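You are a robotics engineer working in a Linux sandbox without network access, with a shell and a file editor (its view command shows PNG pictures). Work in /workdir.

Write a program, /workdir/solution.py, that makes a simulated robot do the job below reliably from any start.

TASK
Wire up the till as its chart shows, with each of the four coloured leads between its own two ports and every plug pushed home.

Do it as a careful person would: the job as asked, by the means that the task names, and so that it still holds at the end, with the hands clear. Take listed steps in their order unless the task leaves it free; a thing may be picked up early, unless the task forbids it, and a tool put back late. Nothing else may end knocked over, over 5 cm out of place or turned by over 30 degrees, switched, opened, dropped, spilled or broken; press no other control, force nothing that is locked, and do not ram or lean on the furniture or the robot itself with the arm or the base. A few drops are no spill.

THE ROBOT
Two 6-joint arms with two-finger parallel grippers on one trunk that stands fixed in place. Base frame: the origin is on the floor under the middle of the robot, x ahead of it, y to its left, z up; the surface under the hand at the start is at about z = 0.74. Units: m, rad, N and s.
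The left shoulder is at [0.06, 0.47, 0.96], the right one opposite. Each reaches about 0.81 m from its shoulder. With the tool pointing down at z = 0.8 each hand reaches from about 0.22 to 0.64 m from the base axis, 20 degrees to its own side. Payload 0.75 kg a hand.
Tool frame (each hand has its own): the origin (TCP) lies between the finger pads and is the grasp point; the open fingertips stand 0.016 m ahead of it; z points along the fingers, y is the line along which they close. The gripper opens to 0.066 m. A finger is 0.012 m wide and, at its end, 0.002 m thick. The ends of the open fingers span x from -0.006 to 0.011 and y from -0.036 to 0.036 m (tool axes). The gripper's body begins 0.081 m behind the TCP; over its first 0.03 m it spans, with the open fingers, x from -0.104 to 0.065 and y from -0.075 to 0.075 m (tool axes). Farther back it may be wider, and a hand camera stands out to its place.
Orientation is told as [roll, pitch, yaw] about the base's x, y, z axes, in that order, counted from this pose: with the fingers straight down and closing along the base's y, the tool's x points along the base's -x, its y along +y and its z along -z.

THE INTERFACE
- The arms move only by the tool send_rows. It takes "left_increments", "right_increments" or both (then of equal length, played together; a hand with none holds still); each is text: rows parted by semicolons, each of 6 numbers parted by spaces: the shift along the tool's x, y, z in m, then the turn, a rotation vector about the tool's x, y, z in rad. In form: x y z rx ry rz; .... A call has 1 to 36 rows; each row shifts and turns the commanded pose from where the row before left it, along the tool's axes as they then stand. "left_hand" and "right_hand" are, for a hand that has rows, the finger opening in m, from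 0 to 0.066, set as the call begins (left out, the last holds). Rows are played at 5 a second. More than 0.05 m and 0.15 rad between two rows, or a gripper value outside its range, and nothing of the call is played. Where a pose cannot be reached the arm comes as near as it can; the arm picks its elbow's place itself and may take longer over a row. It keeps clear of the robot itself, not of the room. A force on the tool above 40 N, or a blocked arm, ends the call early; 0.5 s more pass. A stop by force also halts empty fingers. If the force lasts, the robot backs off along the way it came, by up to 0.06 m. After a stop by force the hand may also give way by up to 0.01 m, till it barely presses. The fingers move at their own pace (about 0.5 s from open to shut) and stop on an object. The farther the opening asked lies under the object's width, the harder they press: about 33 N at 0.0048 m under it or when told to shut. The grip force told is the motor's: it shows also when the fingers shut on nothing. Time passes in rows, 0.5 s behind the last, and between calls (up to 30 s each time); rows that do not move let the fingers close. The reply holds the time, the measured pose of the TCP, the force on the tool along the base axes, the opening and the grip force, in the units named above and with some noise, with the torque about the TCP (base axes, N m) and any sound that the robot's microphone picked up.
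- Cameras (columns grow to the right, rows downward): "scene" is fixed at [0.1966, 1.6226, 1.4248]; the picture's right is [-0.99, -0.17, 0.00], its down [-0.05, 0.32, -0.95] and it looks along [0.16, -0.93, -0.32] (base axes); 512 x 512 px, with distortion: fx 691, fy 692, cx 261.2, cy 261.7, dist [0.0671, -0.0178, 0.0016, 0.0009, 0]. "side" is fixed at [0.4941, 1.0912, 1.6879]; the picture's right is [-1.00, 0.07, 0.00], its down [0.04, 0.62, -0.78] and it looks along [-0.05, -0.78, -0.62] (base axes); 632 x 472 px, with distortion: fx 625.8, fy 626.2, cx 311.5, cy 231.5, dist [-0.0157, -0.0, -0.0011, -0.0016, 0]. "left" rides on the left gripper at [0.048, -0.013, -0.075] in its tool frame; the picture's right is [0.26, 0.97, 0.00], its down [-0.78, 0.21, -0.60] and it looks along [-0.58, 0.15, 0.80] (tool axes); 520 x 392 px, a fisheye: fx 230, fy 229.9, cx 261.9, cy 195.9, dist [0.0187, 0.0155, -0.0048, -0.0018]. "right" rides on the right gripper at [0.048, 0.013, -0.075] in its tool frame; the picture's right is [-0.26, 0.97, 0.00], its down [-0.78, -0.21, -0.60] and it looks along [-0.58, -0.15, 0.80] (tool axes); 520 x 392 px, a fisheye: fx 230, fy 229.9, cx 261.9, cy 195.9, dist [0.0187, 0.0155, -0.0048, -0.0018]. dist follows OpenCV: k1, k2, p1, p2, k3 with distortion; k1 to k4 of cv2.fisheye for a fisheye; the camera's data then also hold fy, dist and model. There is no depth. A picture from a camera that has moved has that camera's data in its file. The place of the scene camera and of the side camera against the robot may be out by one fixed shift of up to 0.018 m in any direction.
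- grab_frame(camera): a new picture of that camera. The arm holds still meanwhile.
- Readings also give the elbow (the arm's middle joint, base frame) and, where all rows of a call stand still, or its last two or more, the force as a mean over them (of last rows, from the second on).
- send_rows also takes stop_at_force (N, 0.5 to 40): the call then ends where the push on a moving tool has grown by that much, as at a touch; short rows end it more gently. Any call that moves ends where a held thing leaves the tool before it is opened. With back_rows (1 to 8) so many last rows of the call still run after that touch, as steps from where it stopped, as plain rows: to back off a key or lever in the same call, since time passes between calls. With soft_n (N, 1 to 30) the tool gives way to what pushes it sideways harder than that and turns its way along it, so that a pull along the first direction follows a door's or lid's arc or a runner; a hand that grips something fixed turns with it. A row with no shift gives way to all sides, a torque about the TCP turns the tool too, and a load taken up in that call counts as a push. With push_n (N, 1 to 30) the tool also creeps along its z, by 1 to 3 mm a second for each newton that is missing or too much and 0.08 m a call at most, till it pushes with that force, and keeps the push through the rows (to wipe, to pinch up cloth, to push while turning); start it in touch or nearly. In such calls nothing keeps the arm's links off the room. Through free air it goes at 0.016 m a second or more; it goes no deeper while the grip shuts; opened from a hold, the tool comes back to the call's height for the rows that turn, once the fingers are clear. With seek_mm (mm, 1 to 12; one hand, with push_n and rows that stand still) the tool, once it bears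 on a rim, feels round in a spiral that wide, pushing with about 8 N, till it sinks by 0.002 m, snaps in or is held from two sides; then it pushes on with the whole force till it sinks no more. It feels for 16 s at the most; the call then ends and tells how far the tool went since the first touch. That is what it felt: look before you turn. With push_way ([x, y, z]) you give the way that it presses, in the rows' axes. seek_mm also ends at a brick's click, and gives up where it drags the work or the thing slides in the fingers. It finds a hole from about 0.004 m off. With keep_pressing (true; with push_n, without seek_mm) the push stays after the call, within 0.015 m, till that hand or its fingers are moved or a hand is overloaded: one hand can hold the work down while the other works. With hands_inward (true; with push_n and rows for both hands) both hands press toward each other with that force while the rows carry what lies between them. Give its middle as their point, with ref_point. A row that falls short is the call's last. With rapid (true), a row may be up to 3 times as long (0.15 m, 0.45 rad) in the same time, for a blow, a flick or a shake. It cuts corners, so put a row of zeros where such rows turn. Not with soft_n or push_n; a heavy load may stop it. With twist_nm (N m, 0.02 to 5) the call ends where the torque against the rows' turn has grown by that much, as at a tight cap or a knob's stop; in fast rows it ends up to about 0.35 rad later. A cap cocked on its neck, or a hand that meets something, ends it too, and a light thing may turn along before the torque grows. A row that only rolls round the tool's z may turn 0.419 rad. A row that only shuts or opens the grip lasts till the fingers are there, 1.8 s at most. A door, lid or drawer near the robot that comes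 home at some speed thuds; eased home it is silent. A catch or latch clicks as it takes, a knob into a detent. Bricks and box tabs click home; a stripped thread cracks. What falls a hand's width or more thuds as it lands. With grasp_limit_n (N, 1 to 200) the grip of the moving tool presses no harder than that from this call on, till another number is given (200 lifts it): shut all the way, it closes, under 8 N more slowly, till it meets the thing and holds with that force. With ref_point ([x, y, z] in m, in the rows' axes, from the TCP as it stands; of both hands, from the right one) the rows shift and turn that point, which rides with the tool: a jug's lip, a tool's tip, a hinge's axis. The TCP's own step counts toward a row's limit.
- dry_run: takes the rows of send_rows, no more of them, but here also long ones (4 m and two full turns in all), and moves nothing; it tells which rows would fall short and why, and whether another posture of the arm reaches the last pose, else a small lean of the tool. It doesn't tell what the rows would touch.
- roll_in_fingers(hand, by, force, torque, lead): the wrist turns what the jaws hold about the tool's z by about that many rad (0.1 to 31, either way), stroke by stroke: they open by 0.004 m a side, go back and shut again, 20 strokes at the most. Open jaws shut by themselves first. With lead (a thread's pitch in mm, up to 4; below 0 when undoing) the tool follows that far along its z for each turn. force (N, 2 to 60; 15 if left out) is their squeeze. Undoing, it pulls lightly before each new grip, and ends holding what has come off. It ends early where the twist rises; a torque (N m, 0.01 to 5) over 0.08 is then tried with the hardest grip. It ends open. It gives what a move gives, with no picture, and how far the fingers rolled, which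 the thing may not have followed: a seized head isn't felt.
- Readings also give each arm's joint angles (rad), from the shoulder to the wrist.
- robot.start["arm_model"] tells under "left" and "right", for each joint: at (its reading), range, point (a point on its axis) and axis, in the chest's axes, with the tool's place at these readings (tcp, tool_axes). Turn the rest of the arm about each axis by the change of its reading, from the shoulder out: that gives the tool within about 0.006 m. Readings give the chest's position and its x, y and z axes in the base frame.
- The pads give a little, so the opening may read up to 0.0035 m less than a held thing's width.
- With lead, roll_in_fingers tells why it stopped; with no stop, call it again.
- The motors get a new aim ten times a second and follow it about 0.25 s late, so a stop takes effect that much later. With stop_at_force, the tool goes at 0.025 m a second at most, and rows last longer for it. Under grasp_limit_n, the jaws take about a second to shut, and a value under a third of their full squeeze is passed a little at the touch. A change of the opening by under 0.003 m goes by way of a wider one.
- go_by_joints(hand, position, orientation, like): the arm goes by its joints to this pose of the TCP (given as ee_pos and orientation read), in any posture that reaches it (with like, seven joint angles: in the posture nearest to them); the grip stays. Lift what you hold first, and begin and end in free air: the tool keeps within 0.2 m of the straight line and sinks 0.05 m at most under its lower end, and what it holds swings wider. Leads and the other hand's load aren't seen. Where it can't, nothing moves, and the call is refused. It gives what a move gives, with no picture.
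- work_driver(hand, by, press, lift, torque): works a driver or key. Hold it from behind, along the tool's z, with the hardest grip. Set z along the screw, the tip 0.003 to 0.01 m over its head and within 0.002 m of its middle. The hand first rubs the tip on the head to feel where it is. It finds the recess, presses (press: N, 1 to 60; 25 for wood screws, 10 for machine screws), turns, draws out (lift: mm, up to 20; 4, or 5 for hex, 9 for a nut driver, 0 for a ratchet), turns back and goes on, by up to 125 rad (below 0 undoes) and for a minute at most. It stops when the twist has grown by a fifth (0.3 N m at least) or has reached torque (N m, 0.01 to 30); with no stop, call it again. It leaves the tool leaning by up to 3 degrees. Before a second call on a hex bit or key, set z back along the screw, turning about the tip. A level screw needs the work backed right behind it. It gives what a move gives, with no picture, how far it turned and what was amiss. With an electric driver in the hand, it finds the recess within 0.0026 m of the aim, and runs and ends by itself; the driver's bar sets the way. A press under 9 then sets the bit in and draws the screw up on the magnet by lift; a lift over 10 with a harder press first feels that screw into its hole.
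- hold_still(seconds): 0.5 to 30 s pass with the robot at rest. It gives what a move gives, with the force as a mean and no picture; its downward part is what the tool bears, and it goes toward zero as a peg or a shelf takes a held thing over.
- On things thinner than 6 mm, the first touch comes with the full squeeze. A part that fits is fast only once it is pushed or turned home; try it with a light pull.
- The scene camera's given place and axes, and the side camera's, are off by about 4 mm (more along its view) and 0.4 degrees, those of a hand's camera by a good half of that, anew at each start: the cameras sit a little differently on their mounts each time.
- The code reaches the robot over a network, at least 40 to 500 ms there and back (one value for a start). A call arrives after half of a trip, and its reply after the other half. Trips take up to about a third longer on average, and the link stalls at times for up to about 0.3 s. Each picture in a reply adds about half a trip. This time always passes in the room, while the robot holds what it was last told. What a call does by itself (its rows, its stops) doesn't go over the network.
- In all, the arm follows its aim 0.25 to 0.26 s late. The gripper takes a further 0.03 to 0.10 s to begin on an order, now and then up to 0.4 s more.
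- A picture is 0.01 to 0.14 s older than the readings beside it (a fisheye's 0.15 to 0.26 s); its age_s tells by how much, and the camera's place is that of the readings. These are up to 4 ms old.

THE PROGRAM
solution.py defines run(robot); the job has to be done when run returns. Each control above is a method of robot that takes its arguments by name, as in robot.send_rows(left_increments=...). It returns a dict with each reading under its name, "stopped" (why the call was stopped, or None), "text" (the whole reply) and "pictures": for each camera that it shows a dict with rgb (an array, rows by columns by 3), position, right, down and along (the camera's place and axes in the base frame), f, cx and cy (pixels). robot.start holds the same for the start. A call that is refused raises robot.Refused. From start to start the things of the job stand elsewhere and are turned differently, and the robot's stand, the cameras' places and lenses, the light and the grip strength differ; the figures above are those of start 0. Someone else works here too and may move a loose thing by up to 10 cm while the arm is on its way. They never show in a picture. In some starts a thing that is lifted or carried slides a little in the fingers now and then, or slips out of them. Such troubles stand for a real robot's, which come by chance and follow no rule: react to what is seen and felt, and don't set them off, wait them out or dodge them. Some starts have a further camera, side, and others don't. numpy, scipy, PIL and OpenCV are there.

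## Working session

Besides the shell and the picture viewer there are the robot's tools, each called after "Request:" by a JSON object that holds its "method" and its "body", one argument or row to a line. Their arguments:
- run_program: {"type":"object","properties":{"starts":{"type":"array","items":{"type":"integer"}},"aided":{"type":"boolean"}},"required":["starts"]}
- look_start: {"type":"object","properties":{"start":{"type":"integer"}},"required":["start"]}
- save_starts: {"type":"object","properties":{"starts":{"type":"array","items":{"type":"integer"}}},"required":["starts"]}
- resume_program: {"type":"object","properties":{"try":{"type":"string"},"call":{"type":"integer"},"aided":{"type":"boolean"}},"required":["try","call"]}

Start 0 reads:
time_s: 0.0
left_ee_pos: [0.3326, 0.1219, 1.0239]
left_orientation: [0.011, 0.005, 0.0]
left_wrist_force: [0.2, 0.5, 0.2]
left_moment: [-0.03, -0.02, 0.01]
left_opening: 0.066
left_grip_force: 0.1
left_joint angles: [0.906, 0.297, 0.0, 1.293, 0.0, 1.564, 0.906]
left_elbow: [0.1476, 0.3564, 1.2296]
right_ee_pos: [0.3365, -0.11, 1.0227]
right_orientation: [-0.009, 0.005, 0.0]
right_wrist_force: [-0.3, -0.3, -0.9]
right_moment: [0.0, 0.0, -0.02]
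right_opening: 0.066
right_grip_force: 0.0
right_joint angles: [0.916, 0.34, 0.0, 1.232, 0.0, 1.58, 0.916]
right_elbow: [0.1536, -0.3486, 1.2239]
chest position: [-0.0001, 0.0001, 0.9601]
chest axes: [[1.0, 0.0, 0.0], [0.0, 1.0, 0.0], [0.0, 0.0, 1.0]]
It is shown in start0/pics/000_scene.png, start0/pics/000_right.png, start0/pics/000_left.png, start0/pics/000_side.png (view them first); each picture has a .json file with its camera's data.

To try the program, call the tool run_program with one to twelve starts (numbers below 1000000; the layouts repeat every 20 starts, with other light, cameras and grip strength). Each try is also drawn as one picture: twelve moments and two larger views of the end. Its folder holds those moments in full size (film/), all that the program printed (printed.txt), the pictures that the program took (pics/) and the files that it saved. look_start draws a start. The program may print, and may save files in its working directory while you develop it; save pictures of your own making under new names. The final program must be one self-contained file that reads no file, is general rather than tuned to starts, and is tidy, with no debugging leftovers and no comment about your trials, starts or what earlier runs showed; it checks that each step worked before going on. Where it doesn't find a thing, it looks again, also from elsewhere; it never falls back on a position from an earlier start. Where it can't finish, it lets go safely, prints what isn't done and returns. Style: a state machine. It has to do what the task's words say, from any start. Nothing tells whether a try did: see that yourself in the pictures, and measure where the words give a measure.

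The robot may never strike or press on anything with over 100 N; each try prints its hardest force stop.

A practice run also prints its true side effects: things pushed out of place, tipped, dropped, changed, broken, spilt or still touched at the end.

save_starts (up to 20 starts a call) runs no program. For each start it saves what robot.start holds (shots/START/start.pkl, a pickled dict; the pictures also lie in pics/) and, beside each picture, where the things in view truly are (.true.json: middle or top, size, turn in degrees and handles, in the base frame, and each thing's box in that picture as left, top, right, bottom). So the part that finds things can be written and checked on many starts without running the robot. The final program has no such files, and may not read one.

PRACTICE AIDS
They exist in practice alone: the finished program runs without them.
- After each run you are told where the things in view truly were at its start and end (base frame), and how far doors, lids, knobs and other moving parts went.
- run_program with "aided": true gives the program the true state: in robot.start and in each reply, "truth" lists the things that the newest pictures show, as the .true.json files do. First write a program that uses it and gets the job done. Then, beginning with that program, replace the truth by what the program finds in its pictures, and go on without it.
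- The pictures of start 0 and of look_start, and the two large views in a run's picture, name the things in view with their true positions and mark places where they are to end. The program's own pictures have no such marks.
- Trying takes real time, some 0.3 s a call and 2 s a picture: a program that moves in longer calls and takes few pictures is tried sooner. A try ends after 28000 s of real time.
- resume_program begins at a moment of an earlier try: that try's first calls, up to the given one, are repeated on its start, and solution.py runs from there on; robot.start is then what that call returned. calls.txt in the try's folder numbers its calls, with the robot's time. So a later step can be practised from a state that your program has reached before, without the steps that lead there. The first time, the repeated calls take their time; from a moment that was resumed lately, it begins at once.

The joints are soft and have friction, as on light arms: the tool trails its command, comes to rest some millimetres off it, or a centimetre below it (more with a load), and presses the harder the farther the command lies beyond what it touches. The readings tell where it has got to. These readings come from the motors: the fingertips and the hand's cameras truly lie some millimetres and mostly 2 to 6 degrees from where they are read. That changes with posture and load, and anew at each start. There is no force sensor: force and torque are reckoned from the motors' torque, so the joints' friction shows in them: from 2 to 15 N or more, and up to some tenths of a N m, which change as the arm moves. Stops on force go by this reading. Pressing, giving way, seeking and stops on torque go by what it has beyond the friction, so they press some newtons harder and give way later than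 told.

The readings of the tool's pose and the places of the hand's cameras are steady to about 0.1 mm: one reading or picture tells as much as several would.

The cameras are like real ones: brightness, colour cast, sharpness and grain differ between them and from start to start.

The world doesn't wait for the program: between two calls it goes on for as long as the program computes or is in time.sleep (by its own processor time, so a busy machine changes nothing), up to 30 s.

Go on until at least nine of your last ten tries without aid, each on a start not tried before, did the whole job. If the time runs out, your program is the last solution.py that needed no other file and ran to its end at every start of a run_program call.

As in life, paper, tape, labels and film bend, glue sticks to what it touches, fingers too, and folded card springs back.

```bash
cd /workdir; ls -laR . | head -50; cat start0/pics/*.json; nproc; free -g; python3 -c "import cv2, numpy, scipy; print(cv2.__version__, numpy.__version__, scipy.__version__)"; python3 --version
```

```text
.:
total 16
drwxr-xr-x  4 agent agent 4096 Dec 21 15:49 .
drwxr-xr-x 22 root  root  4096 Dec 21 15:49 ..
drwxr-xr-x  2 agent agent 4096 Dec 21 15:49 pics
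drwxr-xr-x  3 agent agent 4096 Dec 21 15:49 start0

./pics:
total 8
drwxr-xr-x 2 agent agent 4096 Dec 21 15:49 .
drwxr-xr-x 4 agent agent 4096 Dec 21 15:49 ..

./start0:
total 12
drwxr-xr-x 3 agent agent 4096 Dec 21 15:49 .
drwxr-xr-x 4 agent agent 4096 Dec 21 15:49 ..
drwxr-xr-x 2 agent agent 4096 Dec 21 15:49 pics

./start0/pics:
total 1312
drwxr-xr-x 2 agent agent   4096 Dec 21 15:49 .
drwxr-xr-x 3 agent agent   4096 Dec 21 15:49 ..
-rw-r--r-- 1 agent agent    271 Jan  1  1970 000_left.json
-rw-r--r-- 1 agent agent 264816 Jan  1  1970 000_left.png
-rw-r--r-- 1 agent agent    278 Jan  1  1970 000_right.json
-rw-r--r-- 1 agent agent 302752 Jan  1  1970 000_right.png
-rw-r--r-- 1 agent agent    274 Jan  1  1970 000_scene.json
-rw-r--r-- 1 agent agent 340457 Jan  1  1970 000_scene.png
-rw-r--r-- 1 agent agent    274 Jan  1  1970 000_side.json
-rw-r--r-- 1 agent agent 402527 Jan  1  1970 000_side.png
{"position": [0.2853, 0.109, 1.0992], "right": [-0.2564, 0.9665, 0.0122], "down": [0.78, 0.1994, 0.5931], "along": [0.5709, 0.1617, -0.805], "f": 230.0, "cx": 261.9, "cy": 195.9, "fy": 229.9, "dist": [0.0187, 0.0155, -0.0048, -0.0018], "model": "fisheye", "age_s": 0.206}{"position": [0.2894, -0.0963, 1.0966], "right": [0.2562, 0.9666, -0.0098], "down": [0.7799, -0.2007, 0.5928], "along": [0.5711, -0.1596, -0.8052], "f": 230.0, "cx": 261.9, "cy": 195.9, "fy": 229.9, "dist": [0.0187, 0.0155, -0.0048, -0.0018], "model": "fisheye", "age_s": 0.157}{"position": [0.1966, 1.6226, 1.4248], "right": [-0.9863, -0.1651, 0.0], "down": [-0.053, 0.3168, -0.947], "along": [0.1563, -0.934, -0.3212], "f": 691.0, "cx": 261.2, "cy": 261.7, "fy": 692.0, "dist": [0.0671, -0.0178, 0.0016, 0.0009, 0], "model": "radial", "age_s": 0.026}{"position": [0.4941, 1.0912, 1.6879], "right": [-0.9978, 0.0656,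 0.0], "down": [0.0408, 0.6207, -0.783], "along": [-0.0514, -0.7813, -0.622], "f": 625.8, "cx": 311.5, "cy": 231.5, "fy": 626.2, "dist": [-0.0157, -0.0, -0.0011, -0.0016, 0], "model": "radial", "age_s": 0.037}2
               total        used        free      shared  buff/cache   available
Mem:               3           0           3           0           0           3
Swap:              0           0           0
4.12.0 2.3.5 1.16.1
Python 3.13.15
```

View /workdir/start0/pics/000_scene.png

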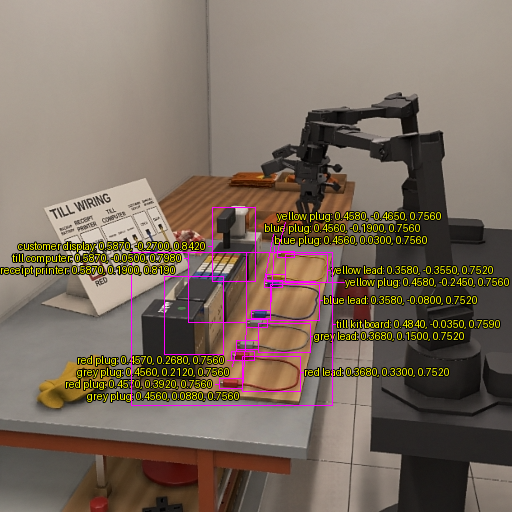

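View /workdir/start0/pics/000_right.png

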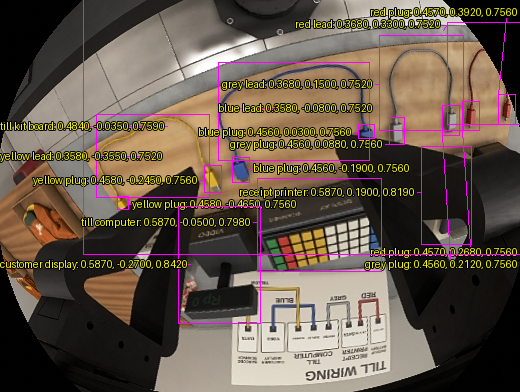

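View /workdir/start0/pics/000_left.png

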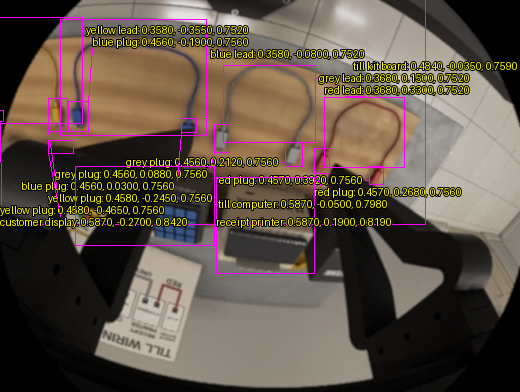

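View /workdir/start0/pics/000_side.png

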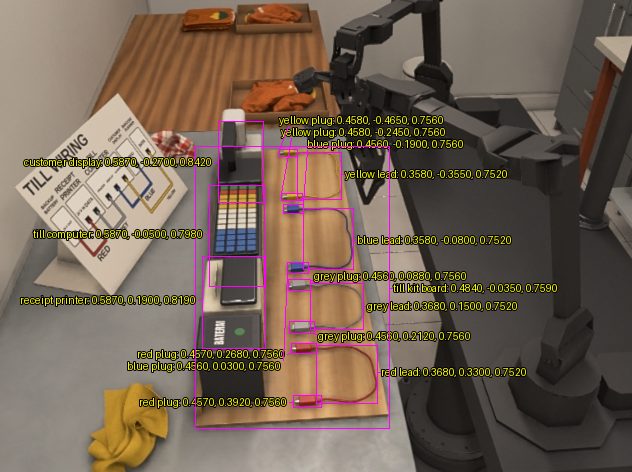

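Request:
{"method": "save_starts", "body": {
  "starts": [0,1,2,3,4,5,6,7,8,9,10,11,12,13,14,15,16,17,18,19]
}}

```text
shots/0: start.pkl, pics/000_scene.true.json, pics/000_right.true.json, pics/000_left.true.json, pics/000_side.true.json
shots/1: start.pkl, pics/000_scene.true.json, pics/000_right.true.json, pics/000_left.true.json, pics/000_side.true.json
shots/2: start.pkl, pics/000_scene.true.json, pics/000_right.true.json, pics/000_left.true.json, pics/000_side.true.json
shots/3: start.pkl, pics/000_scene.true.json, pics/000_right.true.json, pics/000_left.true.json, pics/000_side.true.json
shots/4: start.pkl, pics/000_scene.true.json, pics/000_right.true.json, pics/000_left.true.json, pics/000_side.true.json
shots/5: start.pkl, pics/000_scene.true.json, pics/000_right.true.json, pics/000_left.true.json, pics/000_side.true.json
shots/6: start.pkl, pics/000_scene.true.json, pics/000_right.true.json, pics/000_left.true.json, pics/000_side.true.json
shots/7: start.pkl, pics/000_scene.true.json, pics/000_right.true.json, pics/000_left.true.json, pics/000_side.true.json
shots/8: start.pkl, pics/000_scene.true.json, pics/000_right.true.json, pics/000_left.true.json, pics/000_side.true.json
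shots/9: start.pkl, pics/000_scene.true.json, pics/000_right.true.json, pics/000_left.true.json, pics/000_side.true.json
shots/10: start.pkl, pics/000_scene.true.json, pics/000_right.true.json, pics/000_left.true.json, pics/000_side.true.json
shots/11: start.pkl, pics/000_scene.true.json, pics/000_right.true.json, pics/000_left.true.json, pics/000_side.true.json
shots/12: start.pkl, pics/000_scene.true.json, pics/000_right.true.json, pics/000_left.true.json, pics/000_side.true.json
shots/13: start.pkl, pics/000_scene.true.json, pics/000_right.true.json, pics/000_left.true.json, pics/000_side.true.json
shots/14: start.pkl, pics/000_scene.true.json, pics/000_right.true.json, pics/000_left.true.json, pics/000_side.true.json
shots/15: start.pkl, pics/000_scene.true.json, pics/000_right.true.json, pics/000_left.true.json, pics/000_side.true.json
shots/16: start.pkl, pics/000_scene.true.json, pics/000_right.true.json, pics/000_left.true.json, pics/000_side.true.json
shots/17: start.pkl, pics/000_scene.true.json, pics/000_right.true.json, pics/000_left.true.json, pics/000_side.true.json
shots/18: start.pkl, pics/000_scene.true.json, pics/000_right.true.json, pics/000_left.true.json, pics/000_side.true.json
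shots/19: start.pkl, pics/000_scene.true.json, pics/000_right.true.json, pics/000_left.true.json, pics/000_side.true.json
```

```bash
cd /workdir; ls shots/0 shots/0/pics; cat shots/0/pics/000_side.true.json; python3 -c "
import pickle
s=pickle.load(open('shots/0/start.pkl','rb'))
for k,v in s.items():
    if k=='pictures':
        for c,p in v.items(): print(c,{a:(b if a!='rgb' else b.shape) for a,b in p.items()})
    else: print(k,':',v)
"
```

```text
shots/0:
pics
start.pkl

shots/0/pics:
000_left.json
000_left.png
000_left.true.json
000_right.json
000_right.png
000_right.true.json
000_scene.json
000_scene.png
000_scene.true.json
000_side.json
000_side.png
000_side.true.json
{"time_s": 0.0, "things": [{"name": "red lead", "centre": [0.368, 0.33, 0.752], "corners": [[0.338, 0.379, 0.751], [0.338, 0.287, 0.751], [0.434, 0.268, 0.756], [0.434, 0.392, 0.756]], "top_z": 0.756, "box": [316, 345, 377, 403]}, {"name": "red plug", "centre": [0.457, 0.392, 0.756], "size": [0.014, 0.014, 0.05], "yaw": -90.0, "tilt": 90, "foot_top_z": [0.749, 0.763], "box": [293, 395, 321, 407]}, {"name": "red plug", "centre": [0.457, 0.268, 0.756], "size": [0.014, 0.014, 0.05], "yaw": -90.0, "tilt": 90, "foot_top_z": [0.749, 0.763], "box": [291, 343, 316, 353]}, {"name": "grey lead", "centre": [0.368, 0.15, 0.752], "corners": [[0.34, 0.197, 0.751], [0.34, 0.103, 0.751], [0.434, 0.088, 0.756], [0.434, 0.212, 0.756]], "top_z": 0.756, "box": [310, 283, 363, 329]}, {"name": "grey plug", "centre": [0.456, 0.212, 0.756], "size": [0.018, 0.014, 0.049], "yaw": -90.0, "tilt": 90, "foot_top_z": [0.749, 0.763], "box": [289, 321, 314, 333]}, {"name": "grey plug", "centre": [0.456, 0.088, 0.756], "size": [0.018, 0.014, 0.049], "yaw": -90.0, "tilt": 90, "foot_top_z": [0.749, 0.763], "box": [288, 279, 310, 290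]}, {"name": "blue lead", "centre": [0.358, -0.08, 0.752], "corners": [[0.341, 0.021, 0.751], [0.342, -0.181, 0.751], [0.434, -0.19, 0.756], [0.434, 0.03, 0.756]], "top_z": 0.756, "box": [303, 208, 353, 269]}, {"name": "blue plug", "centre": [0.456, 0.03, 0.756], "size": [0.021, 0.014, 0.049], "yaw": -90.0, "tilt": 90, "foot_top_z": [0.749, 0.763], "box": [287, 262, 308, 273]}, {"name": "blue plug", "centre": [0.456, -0.19, 0.756], "size": [0.021, 0.014, 0.049], "yaw": -90.0, "tilt": 90, "foot_top_z": [0.749, 0.763], "box": [283, 204, 303, 213]}, {"name": "yellow lead", "centre": [0.358, -0.355, 0.752], "corners": [[0.343, -0.255, 0.751], [0.337, -0.453, 0.751], [0.434, -0.465, 0.756], [0.434, -0.245, 0.756]], "top_z": 0.756, "box": [297, 152, 341, 199]}, {"name": "yellow plug", "centre": [0.458, -0.245, 0.756], "size": [0.016, 0.014, 0.053], "yaw": -90.0, "tilt": 90, "foot_top_z": [0.749, 0.763], "box": [281, 193, 302, 200]}, {"name": "yellow plug", "centre": [0.458, -0.465, 0.756], "size": [0.016, 0.014, 0.053], "yaw": -90.0, "tilt": 90, "foot_top_z": [0.749, 0.763], "box": [279, 149, 297, 156]}, {"name": "till kit board", "centre": [0.484, -0.035, 0.759], "size": [0.92, 0.34, 0.039], "yaw": -90.0, "tilt": 0, "foot_top_z": [0.74, 0.779], "box": [195, 146, 389, 428]}, {"name": "receipt printer", "centre": [0.587, 0.19, 0.819], "size": [0.145, 0.11, 0.14], "yaw": -90.0, "tilt": 0, "foot_top_z": [0.749, 0.889], "box": [202, 256, 265, 348]}, {"name": "till computer", "centre": [0.587, -0.05, 0.798], "size": [0.27, 0.11, 0.098], "yaw": -90.0, "tilt": 0, "foot_top_z": [0.749, 0.847], "box": [209, 185, 264, 286]}, {"name": "customer display", "centre": [0.587, -0.27, 0.842], "size": [0.125, 0.11, 0.186], "yaw": -90.0, "tilt": 0, "foot_top_z": [0.749, 0.935], "box": [218, 121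, 263, 202]}]}stopped : None
text : time_s: 0.0
left_ee_pos: [0.3326, 0.1219, 1.0239]
left_orientation: [0.011, 0.005, 0.0]
left_wrist_force: [0.2, 0.5, 0.2]
left_moment: [-0.03, -0.02, 0.01]
left_opening: 0.066
left_grip_force: 0.1
left_joint angles: [0.906, 0.297, 0.0, 1.293, 0.0, 1.564, 0.906]
left_elbow: [0.1476, 0.3564, 1.2296]
right_ee_pos: [0.3365, -0.11, 1.0227]
right_orientation: [-0.009, 0.005, 0.0]
right_wrist_force: [-0.3, -0.3, -0.9]
right_moment: [0.0, 0.0, -0.02]
right_opening: 0.066
right_grip_force: 0.0
right_joint angles: [0.916, 0.34, 0.0, 1.232, 0.0, 1.58, 0.916]
right_elbow: [0.1536, -0.3486, 1.2239]
chest position: [-0.0001, 0.0001, 0.9601]
chest axes: [[1.0, 0.0, 0.0], [0.0, 1.0, 0.0], [0.0, 0.0, 1.0]]
time_s : 0.0
left_ee_pos : [0.3326, 0.1219, 1.0239]
left_orientation : [0.011, 0.005, 0.0]
left_wrist_force : [0.2, 0.5, 0.2]
left_moment : [-0.03, -0.02, 0.01]
left_opening : 0.066
left_grip_force : 0.1
left_joint angles : [0.906, 0.297, 0.0, 1.293, 0.0, 1.564, 0.906]
left_elbow : [0.1476, 0.3564, 1.2296]
right_ee_pos : [0.3365, -0.11, 1.0227]
right_orientation : [-0.009, 0.005, 0.0]
right_wrist_force : [-0.3, -0.3, -0.9]
right_moment : [0.0, 0.0, -0.02]
right_opening : 0.066
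right_grip_force : 0.0
right_joint angles : [0.916, 0.34, 0.0, 1.232, 0.0, 1.58, 0.916]
right_elbow : [0.1536, -0.3486, 1.2239]
chest position : [-0.0001, 0.0001, 0.9601]
chest axes : [[1.0, 0.0, 0.0], [0.0, 1.0, 0.0], [0.0, 0.0, 1.0]]
scene {'position': array([0.1966, 1.6226, 1.4248]), 'right': array([-0.9863, -0.1651,  0.    ]), 'down': array([-0.053 ,  0.3168, -0.947 ]), 'along': array([ 0.1563, -0.934 , -0.3212]), 'f': 691.0, 'cx': 261.2, 'cy': 261.7, 'fy': 692.0, 'dist': array([ 0.0671, -0.0178,  0.0016,  0.0009,  0.    ]), 'model': 'radial', 'age_s': 0.026, 'rgb': (512, 512, 3)}
right {'position': array([ 0.2894, -0.0963,  1.0966]), 'right': array([ 0.2562,  0.9666, -0.0098]), 'down': array([ 0.7799, -0.2007,  0.5928]), 'along': array([ 0.5711, -0.1596, -0.8052]), 'f': 230.0, 'cx': 261.9, 'cy': 195.9, 'fy': 229.9, 'dist': array([ 0.0187,  0.0155, -0.0048, -0.0018]), 'model': 'fisheye', 'age_s': 0.157, 'rgb': (392, 520, 3)}
left {'position': array([0.2853, 0.109 , 1.0992]), 'right': array([-0.2564,  0.9665,  0.0122]), 'down': array([0.78  , 0.1994, 0.5931]), 'along': array([ 0.5709,  0.1617, -0.805 ]), 'f': 230.0, 'cx': 261.9, 'cy': 195.9, 'fy': 229.9, 'dist': array([ 0.0187,  0.0155, -0.0048, -0.0018]), 'model': 'fisheye', 'age_s': 0.206, 'rgb': (392, 520, 3)}
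side {'position': array([0.4941, 1.0912, 1.6879]), 'right': array([-0.9978,  0.0656,  0.    ]), 'down': array([ 0.0408,  0.6207, -0.783 ]), 'along': array([-0.0514, -0.7813, -0.622 ]), 'f': 625.8, 'cx': 311.5, 'cy': 231.5, 'fy': 626.2, 'dist': array([-0.0157, -0.    , -0.0011, -0.0016,  0.    ]), 'model': 'radial', 'age_s': 0.037, 'rgb': (472, 632, 3)}
arm_model : {'left': {'at': [0.9067, 0.29671, 0.0, 1.29364, -0.0007, 1.56329, 0.90583], 'range': [[-3.05433, 3.05433], [-1.81514, 1.22173], [0.0, 0.0], [0.03491, 3.10669], [-3.05433, 3.05433], [-1.8326, 2.19911], [-3.05433, 3.05433]], 'point': [[0.06, 0.47, -0.048], [0.06, 0.47, 0.0], [0.06, 0.47, 0.0], [0.1492, 0.3561, 0.2695], [0.2724, 0.1986, 0.2656], [0.334, 0.1199, 0.2636], [0.3333, 0.1209, 0.1589]], 'axis': [[0.0, 0.0, -1.0], [0.7874, 0.6164, 0.0], [0.0, 0.0, 0.0], [0.7874, 0.6164, 0.0], [-0.6163, 0.7873, 0.0195], [0.7875, 0.6164, 0.0008], [0.0068, -0.0099, 0.9999]], 'slides': [False, False, False, False, False, False, False], 'tcp': [0.3328, 0.1219, 0.0639], 'tool_axes': [[-1.0, -0.0001, 0.006], [0.0, 1.0, 0.0099], [-0.006, 0.0099, -0.9999]]}, 'right': {'at': [0.91612, 0.33982, 0.0, 1.2329, 0.0, 1.58005, 0.91595], 'range': [[-3.05433, 3.05433], [-1.81514, 1.22173], [0.0, 0.0], [0.03491, 3.10669], [-3.05433, 3.05433], [-1.8326, 2.19911], [-3.05433, 3.05433]], 'point': [[0.06, -0.47, -0.0481], [0.06, -0.47, 0.0], [0.06, -0.47, 0.0], [0.1551, -0.3461, 0.263], [0.2768, -0.1875, 0.2626], [0.3377, -0.1081, 0.2624], [0.337, -0.1091, 0.1577]], 'axis': [[0.0, 0.0, 1.0], [-0.7933, 0.6089, 0.0], [0.0, 0.0, 0.0], [-0.7933, 0.6089, 0.0], [0.6089, 0.7933, -0.0019], [-0.7933, 0.6089, 0.0], [-0.0068, -0.0089, -0.9999]], 'slides': [False, False, False, False, False, False, False], 'tcp': [0.3364, -0.1099, 0.0627], 'tool_axes': [[-1.0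, 0.0006, 0.006], [0.0005, 1.0, -0.0089], [-0.006, -0.0089, -0.9999]]}}
```

```bash
cd /workdir; mkdir -p v; cat > mont.py <<'E'
import cv2, numpy as np, sys
def mont(imgs, cols, out, scale=1.0, labels=None):
    ims=[]
    for i,im in enumerate(imgs):
        if isinstance(im,str): im=cv2.imread(im)
        if scale!=1: im=cv2.resize(im,None,fx=scale,fy=scale,interpolation=cv2.INTER_CUBIC if scale>1 else cv2.INTER_AREA)
        im=im.copy()
        if labels: cv2.putText(im,str(labels[i]),(5,18),0,0.55,(0,255,0),2)
        ims.append(im)
    h=max(i.shape[0] for i in ims); w=max(i.shape[1] for i in ims)
    rows=(len(ims)+cols-1)//cols
    M=np.zeros((rows*h,cols*w,3),np.uint8)
    for k,im in enumerate(ims):
        M[k//cols*h:k//cols*h+im.shape[0],k%cols*w:k%cols*w+im.shape[1]]=im
    cv2.imwrite(out,M)
E
python3 -c "
from mont import *
mont(['shots/0/pics/000_%s.png'%c for c in ['scene','side','left','right']],2,'v/a.png',1.5)
mont(['shots/%d/pics/000_side.png'%c for c in range(12)],4,'v/b.png',0.8,list(range(12)))
mont(['shots/%d/pics/000_right.png'%c for c in range(12)],4,'v/c.png',1,list(range(12)))
"
python3 - <<'E'
import json
for s in range(20):
    t={}
    for c in ['scene','side','left','right']:
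        for th in json.load(open(f'/workdir/shots/{s}/pics/000_{c}.true.json'))['things']:
            t[(th['name'],tuple(th['centre']))]=th
    print('---',s)
    print('; '.join(f"{k[0]} {k[1]} {v.get('yaw')}" + (f" {v.get('size')}" if 'plug' not in k[0] else '') for k,v in t.items() if 'lead' not in k[0]))
E
```

```text
--- 0
red plug (0.457, 0.392, 0.756) -90.0; red plug (0.457, 0.268, 0.756) -90.0; grey plug (0.456, 0.212, 0.756) -90.0; grey plug (0.456, 0.088, 0.756) -90.0; blue plug (0.456, 0.03, 0.756) -90.0; blue plug (0.456, -0.19, 0.756) -90.0; yellow plug (0.458, -0.245, 0.756) -90.0; yellow plug (0.458, -0.465, 0.756) -90.0; till kit board (0.484, -0.035, 0.759) -90.0 [0.92, 0.34, 0.039]; receipt printer (0.587, 0.19, 0.819) -90.0 [0.145, 0.11, 0.14]; till computer (0.587, -0.05, 0.798) -90.0 [0.27, 0.11, 0.098]; customer display (0.587, -0.27, 0.842) -90.0 [0.125, 0.11, 0.186]
--- 1
red plug (0.407, 0.392, 0.756) -90.0; red plug (0.407, 0.268, 0.756) -90.0; grey plug (0.406, 0.212, 0.756) -90.0; grey plug (0.406, 0.088, 0.756) -90.0; blue plug (0.406, 0.03, 0.756) -90.0; blue plug (0.406, -0.19, 0.756) -90.0; yellow plug (0.408, -0.245, 0.756) -90.0; yellow plug (0.408, -0.465, 0.756) -90.0; receipt printer (0.537, 0.19, 0.819) -90.0 [0.145, 0.11, 0.14]; till kit board (0.434, -0.035, 0.759) -90.0 [0.92, 0.34, 0.039]; till computer (0.537, -0.05, 0.798) -90.0 [0.27, 0.11, 0.098]; customer display (0.537, -0.27, 0.842) -90.0 [0.125, 0.11, 0.186]
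--- 2
red plug (0.357, 0.342, 0.756) -90.0; red plug (0.357, 0.218, 0.756) -90.0; grey plug (0.356, 0.162, 0.756) -90.0; grey plug (0.356, 0.038, 0.756) -90.0; blue plug (0.356, -0.02, 0.756) -90.0; blue plug (0.356, -0.24, 0.756) -90.0; yellow plug (0.358, -0.295, 0.756) -90.0; yellow plug (0.358, -0.515, 0.756) -90.0; receipt printer (0.487, 0.14, 0.819) -90.0 [0.145, 0.11, 0.14]; backup battery (0.487, 0.29, 0.819) -90.0 [0.09, 0.11, 0.14]; till kit board (0.384, -0.085, 0.759) -90.0 [0.92, 0.34, 0.039]; till computer (0.487, -0.1, 0.798) -90.0 [0.27, 0.11, 0.098]
--- 3
red plug (0.357, 0.392, 0.756) -90.0; red plug (0.357, 0.268, 0.756) -90.0; grey plug (0.356, 0.212, 0.756) -90.0; grey plug (0.356, 0.088, 0.756) -90.0; blue plug (0.356, 0.03, 0.756) -90.0; blue plug (0.357, -0.19, 0.756) -90.0; yellow plug (0.359, -0.245, 0.756) -90.0; yellow plug (0.359, -0.465, 0.756) -90.0; till computer (0.487, -0.05, 0.798) -90.0 [0.27, 0.11, 0.098]; customer display (0.487, -0.27, 0.842) -90.0 [0.125, 0.11, 0.186]; till kit board (0.384, -0.035, 0.759) -90.0 [0.92, 0.34, 0.039]; receipt printer (0.487, 0.19, 0.819) -90.0 [0.145, 0.11, 0.14]
--- 4
red plug (0.456, 0.275, 0.756) -90.0; red plug (0.456, 0.151, 0.756) -90.0; grey plug (0.456, 0.095, 0.756) -90.0; grey plug (0.457, -0.029, 0.756) -90.0; blue plug (0.457, -0.087, 0.756) -90.0; blue plug (0.458, -0.307, 0.756) -90.0; yellow plug (0.46, -0.362, 0.756) -90.0; yellow plug (0.461, -0.582, 0.756) -90.0; till computer (0.588, -0.167, 0.798) -90.0 [0.27, 0.11, 0.098]; till kit board (0.485, -0.152, 0.759) -90.0 [0.92, 0.34, 0.039]; receipt printer (0.587, 0.073, 0.819) -90.0 [0.145, 0.11, 0.14]; customer display (0.589, -0.387, 0.842) -90.0 [0.125, 0.11, 0.186]
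--- 5
red plug (0.407, 0.392, 0.756) -90.0; red plug (0.407, 0.268, 0.756) -90.0; grey plug (0.406, 0.212, 0.756) -90.0; grey plug (0.406, 0.088, 0.756) -90.0; blue plug (0.406, 0.03, 0.756) -90.0; blue plug (0.406, -0.19, 0.756) -90.0; yellow plug (0.408, -0.245, 0.756) -90.0; yellow plug (0.408, -0.465, 0.756) -90.0; till kit board (0.434, -0.035, 0.759) -90.0 [0.92, 0.34, 0.039]; till computer (0.537, -0.05, 0.798) -90.0 [0.27, 0.11, 0.098]; receipt printer (0.537, 0.19, 0.819) -90.0 [0.145, 0.11, 0.14]; customer display (0.537, -0.27, 0.842) -90.0 [0.125, 0.11, 0.186]
--- 6
red plug (0.357, 0.342, 0.756) -90.0; red plug (0.357, 0.218, 0.756) -90.0; grey plug (0.356, 0.162, 0.756) -90.0; grey plug (0.356, 0.038, 0.756) -90.0; blue plug (0.356, -0.02, 0.756) -90.0; blue plug (0.356, -0.24, 0.756) -90.0; yellow plug (0.358, -0.295, 0.756) -90.0; yellow plug (0.358, -0.515, 0.756) -90.0; receipt printer (0.487, 0.14, 0.819) -90.0 [0.145, 0.11, 0.14]; till computer (0.487, -0.1, 0.798) -90.0 [0.27, 0.11, 0.098]; till kit board (0.384, -0.085, 0.759) -90.0 [0.92, 0.34, 0.039]; backup battery (0.487, 0.29, 0.819) -90.0 [0.09, 0.11, 0.14]
--- 7
red plug (0.357, 0.392, 0.756) -90.0; red plug (0.357, 0.268, 0.756) -90.0; grey plug (0.356, 0.212, 0.756) -90.0; grey plug (0.356, 0.088, 0.756) -90.0; blue plug (0.356, 0.03, 0.756) -90.0; blue plug (0.356, -0.19, 0.756) -90.0; yellow plug (0.358, -0.245, 0.756) -90.0; yellow plug (0.358, -0.465, 0.756) -90.0; receipt printer (0.487, 0.19, 0.819) -90.0 [0.145, 0.11, 0.14]; backup battery (0.487, 0.34, 0.819) -90.0 [0.09, 0.11, 0.14]; till kit board (0.384, -0.035, 0.759) -90.0 [0.92, 0.34, 0.039]; till computer (0.487, -0.05, 0.798) -90.0 [0.27, 0.11, 0.098]
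--- 8
red plug (0.407, 0.392, 0.756) -90.0; red plug (0.407, 0.268, 0.756) -90.0; grey plug (0.406, 0.212, 0.756) -90.0; grey plug (0.406, 0.088, 0.756) -90.0; blue plug (0.406, 0.03, 0.756) -90.0; blue plug (0.407, -0.19, 0.756) -90.0; yellow plug (0.409, -0.245, 0.756) -90.0; yellow plug (0.409, -0.465, 0.756) -90.0; receipt printer (0.537, 0.19, 0.819) -90.0 [0.145, 0.11, 0.14]; backup battery (0.537, 0.34, 0.819) -90.0 [0.09, 0.11, 0.14]; till computer (0.537, -0.05, 0.798) -90.0 [0.27, 0.11, 0.098]; till kit board (0.434, -0.035, 0.759) -90.0 [0.92, 0.34, 0.039]
--- 9
red plug (0.407, 0.342, 0.756) -90.0; red plug (0.407, 0.218, 0.756) -90.0; grey plug (0.406, 0.162, 0.756) -90.0; grey plug (0.406, 0.038, 0.756) -90.0; blue plug (0.406, -0.02, 0.756) -90.0; blue plug (0.406, -0.24, 0.756) -90.0; yellow plug (0.408, -0.295, 0.756) -90.0; yellow plug (0.408, -0.515, 0.756) -90.0; receipt printer (0.537, 0.14, 0.819) -90.0 [0.145, 0.11, 0.14]; till kit board (0.434, -0.085, 0.759) -90.0 [0.92, 0.34, 0.039]; till computer (0.537, -0.1, 0.798) -90.0 [0.27, 0.11, 0.098]; backup battery (0.537, 0.29, 0.819) -90.0 [0.09, 0.11, 0.14]
--- 10
red plug (0.457, 0.342, 0.756) -90.0; red plug (0.457, 0.218, 0.756) -90.0; grey plug (0.456, 0.162, 0.756) -90.0; grey plug (0.456, 0.038, 0.756) -90.0; blue plug (0.456, -0.02, 0.756) -90.0; blue plug (0.456, -0.24, 0.756) -90.0; yellow plug (0.458, -0.295, 0.756) -90.0; yellow plug (0.458, -0.515, 0.756) -90.0; receipt printer (0.587, 0.14, 0.819) -90.0 [0.145, 0.11, 0.14]; till kit board (0.484, -0.085, 0.759) -90.0 [0.92, 0.34, 0.039]; customer display (0.587, -0.32, 0.842) -90.0 [0.125, 0.11, 0.186]; till computer (0.587, -0.1, 0.798) -90.0 [0.27, 0.11, 0.098]
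--- 11
red plug (0.457, 0.392, 0.756) -90.0; red plug (0.457, 0.268, 0.756) -90.0; grey plug (0.456, 0.212, 0.756) -90.0; grey plug (0.456, 0.088, 0.756) -90.0; blue plug (0.456, 0.03, 0.756) -90.0; blue plug (0.456, -0.19, 0.756) -90.0; yellow plug (0.458, -0.245, 0.756) -90.0; yellow plug (0.458, -0.465, 0.756) -90.0; till kit board (0.484, -0.035, 0.759) -90.0 [0.92, 0.34, 0.039]; till computer (0.587, -0.05, 0.798) -90.0 [0.27, 0.11, 0.098]; customer display (0.587, -0.27, 0.842) -90.0 [0.125, 0.11, 0.186]; receipt printer (0.587, 0.19, 0.819) -90.0 [0.145, 0.11, 0.14]
--- 12
red plug (0.407, 0.492, 0.756) -90.0; red plug (0.407, 0.368, 0.756) -90.0; grey plug (0.406, 0.312, 0.756) -90.0; grey plug (0.406, 0.188, 0.756) -90.0; blue plug (0.406, 0.13, 0.756) -90.0; blue plug (0.406, -0.09, 0.756) -90.0; yellow plug (0.408, -0.145, 0.756) -90.0; yellow plug (0.408, -0.365, 0.756) -90.0; customer display (0.537, -0.17, 0.842) -90.0 [0.125, 0.11, 0.186]; till computer (0.537, 0.05, 0.798) -90.0 [0.27, 0.11, 0.098]; till kit board (0.434, 0.065, 0.759) -90.0 [0.92, 0.34, 0.039]; barcode scanner (0.537, -0.305, 0.831) -90.0 [0.09, 0.11, 0.165]
--- 13
red plug (0.354, 0.375, 0.756) -89.0; red plug (0.356, 0.251, 0.756) -89.0; grey plug (0.356, 0.195, 0.756) -89.0; grey plug (0.358, 0.071, 0.756) -89.0; blue plug (0.359, 0.013, 0.756) -89.0; blue plug (0.362, -0.207, 0.756) -89.0; yellow plug (0.365, -0.262, 0.756) -89.0; yellow plug (0.368, -0.482, 0.756) -89.0; till computer (0.49, -0.065, 0.798) -89.0 [0.27, 0.11, 0.098]; till kit board (0.387, -0.051, 0.759) -89.0 [0.92, 0.34, 0.039]; customer display (0.493, -0.285, 0.842) -89.0 [0.125, 0.11, 0.186]; receipt printer (0.487, 0.175, 0.819) -89.0 [0.145, 0.11, 0.14]
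--- 14
red plug (0.457, 0.392, 0.756) -90.0; red plug (0.457, 0.268, 0.756) -90.0; grey plug (0.456, 0.212, 0.756) -90.0; grey plug (0.456, 0.088, 0.756) -90.0; blue plug (0.456, 0.03, 0.756) -90.0; blue plug (0.457, -0.19, 0.756) -90.0; yellow plug (0.459, -0.245, 0.756) -90.0; yellow plug (0.459, -0.465, 0.756) -90.0; customer display (0.587, -0.27, 0.842) -90.0 [0.125, 0.11, 0.186]; till kit board (0.484, -0.035, 0.759) -90.0 [0.92, 0.34, 0.039]; till computer (0.587, -0.05, 0.798) -90.0 [0.27, 0.11, 0.098]; receipt printer (0.587, 0.19, 0.819) -90.0 [0.145, 0.11, 0.14]
--- 15
red plug (0.357, 0.392, 0.756) -90.0; red plug (0.357, 0.268, 0.756) -90.0; grey plug (0.356, 0.212, 0.756) -90.0; grey plug (0.356, 0.088, 0.756) -90.0; blue plug (0.356, 0.03, 0.756) -90.0; blue plug (0.356, -0.19, 0.756) -90.0; yellow plug (0.358, -0.245, 0.756) -90.0; yellow plug (0.358, -0.465, 0.756) -90.0; till computer (0.487, -0.05, 0.798) -90.0 [0.27, 0.11, 0.098]; till kit board (0.384, -0.035, 0.759) -90.0 [0.92, 0.34, 0.039]; customer display (0.487, -0.27, 0.842) -90.0 [0.125, 0.11, 0.186]; receipt printer (0.487, 0.19, 0.819) -90.0 [0.145, 0.11, 0.14]
--- 16
red plug (0.457, 0.392, 0.756) -90.0; red plug (0.457, 0.268, 0.756) -90.0; grey plug (0.456, 0.212, 0.756) -90.0; grey plug (0.456, 0.088, 0.756) -90.0; blue plug (0.456, 0.03, 0.756) -90.0; blue plug (0.457, -0.19, 0.756) -90.0; yellow plug (0.459, -0.245, 0.756) -90.0; yellow plug (0.459, -0.465, 0.756) -90.0; customer display (0.587, -0.27, 0.842) -90.0 [0.125, 0.11, 0.186]; till kit board (0.484, -0.035, 0.759) -90.0 [0.92, 0.34, 0.039]; till computer (0.587, -0.05, 0.798) -90.0 [0.27, 0.11, 0.098]; barcode scanner (0.587, -0.405, 0.831) -90.0 [0.09, 0.11, 0.165]
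--- 17
red plug (0.407, 0.392, 0.756) -90.0; red plug (0.407, 0.268, 0.756) -90.0; grey plug (0.406, 0.212, 0.756) -90.0; grey plug (0.406, 0.088, 0.756) -90.0; blue plug (0.406, 0.03, 0.756) -90.0; blue plug (0.406, -0.19, 0.756) -90.0; yellow plug (0.408, -0.245, 0.756) -90.0; yellow plug (0.408, -0.465, 0.756) -90.0; receipt printer (0.537, 0.19, 0.819) -90.0 [0.145, 0.11, 0.14]; customer display (0.537, -0.27, 0.842) -90.0 [0.125, 0.11, 0.186]; backup battery (0.537, 0.34, 0.819) -90.0 [0.09, 0.11, 0.14]; till computer (0.537, -0.05, 0.798) -90.0 [0.27, 0.11, 0.098]
--- 18
red plug (0.407, 0.442, 0.756) -90.0; red plug (0.407, 0.318, 0.756) -90.0; grey plug (0.406, 0.262, 0.756) -90.0; grey plug (0.406, 0.138, 0.756) -90.0; blue plug (0.406, 0.08, 0.756) -90.0; blue plug (0.406, -0.14, 0.756) -90.0; yellow plug (0.408, -0.195, 0.756) -90.0; yellow plug (0.408, -0.415, 0.756) -90.0; receipt printer (0.537, 0.24, 0.819) -90.0 [0.145, 0.11, 0.14]; backup battery (0.537, 0.39, 0.819) -90.0 [0.09, 0.11, 0.14]; till kit board (0.434, 0.015, 0.759) -90.0 [0.92, 0.34, 0.039]; till computer (0.537, 0.0, 0.798) -90.0 [0.27, 0.11, 0.098]
--- 19
red plug (0.357, 0.292, 0.756) -90.0; red plug (0.357, 0.168, 0.756) -90.0; grey plug (0.356, 0.112, 0.756) -90.0; grey plug (0.356, -0.012, 0.756) -90.0; blue plug (0.356, -0.07, 0.756) -90.0; blue plug (0.356, -0.29, 0.756) -90.0; yellow plug (0.358, -0.345, 0.756) -90.0; yellow plug (0.358, -0.565, 0.756) -90.0; receipt printer (0.487, 0.09, 0.819) -90.0 [0.145, 0.11, 0.14]; till computer (0.487, -0.15, 0.798) -90.0 [0.27, 0.11, 0.098]; till kit board (0.384, -0.135, 0.759) -90.0 [0.92, 0.34, 0.039]; backup battery (0.487, 0.24, 0.819) -90.0 [0.09, 0.11, 0.14]
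```

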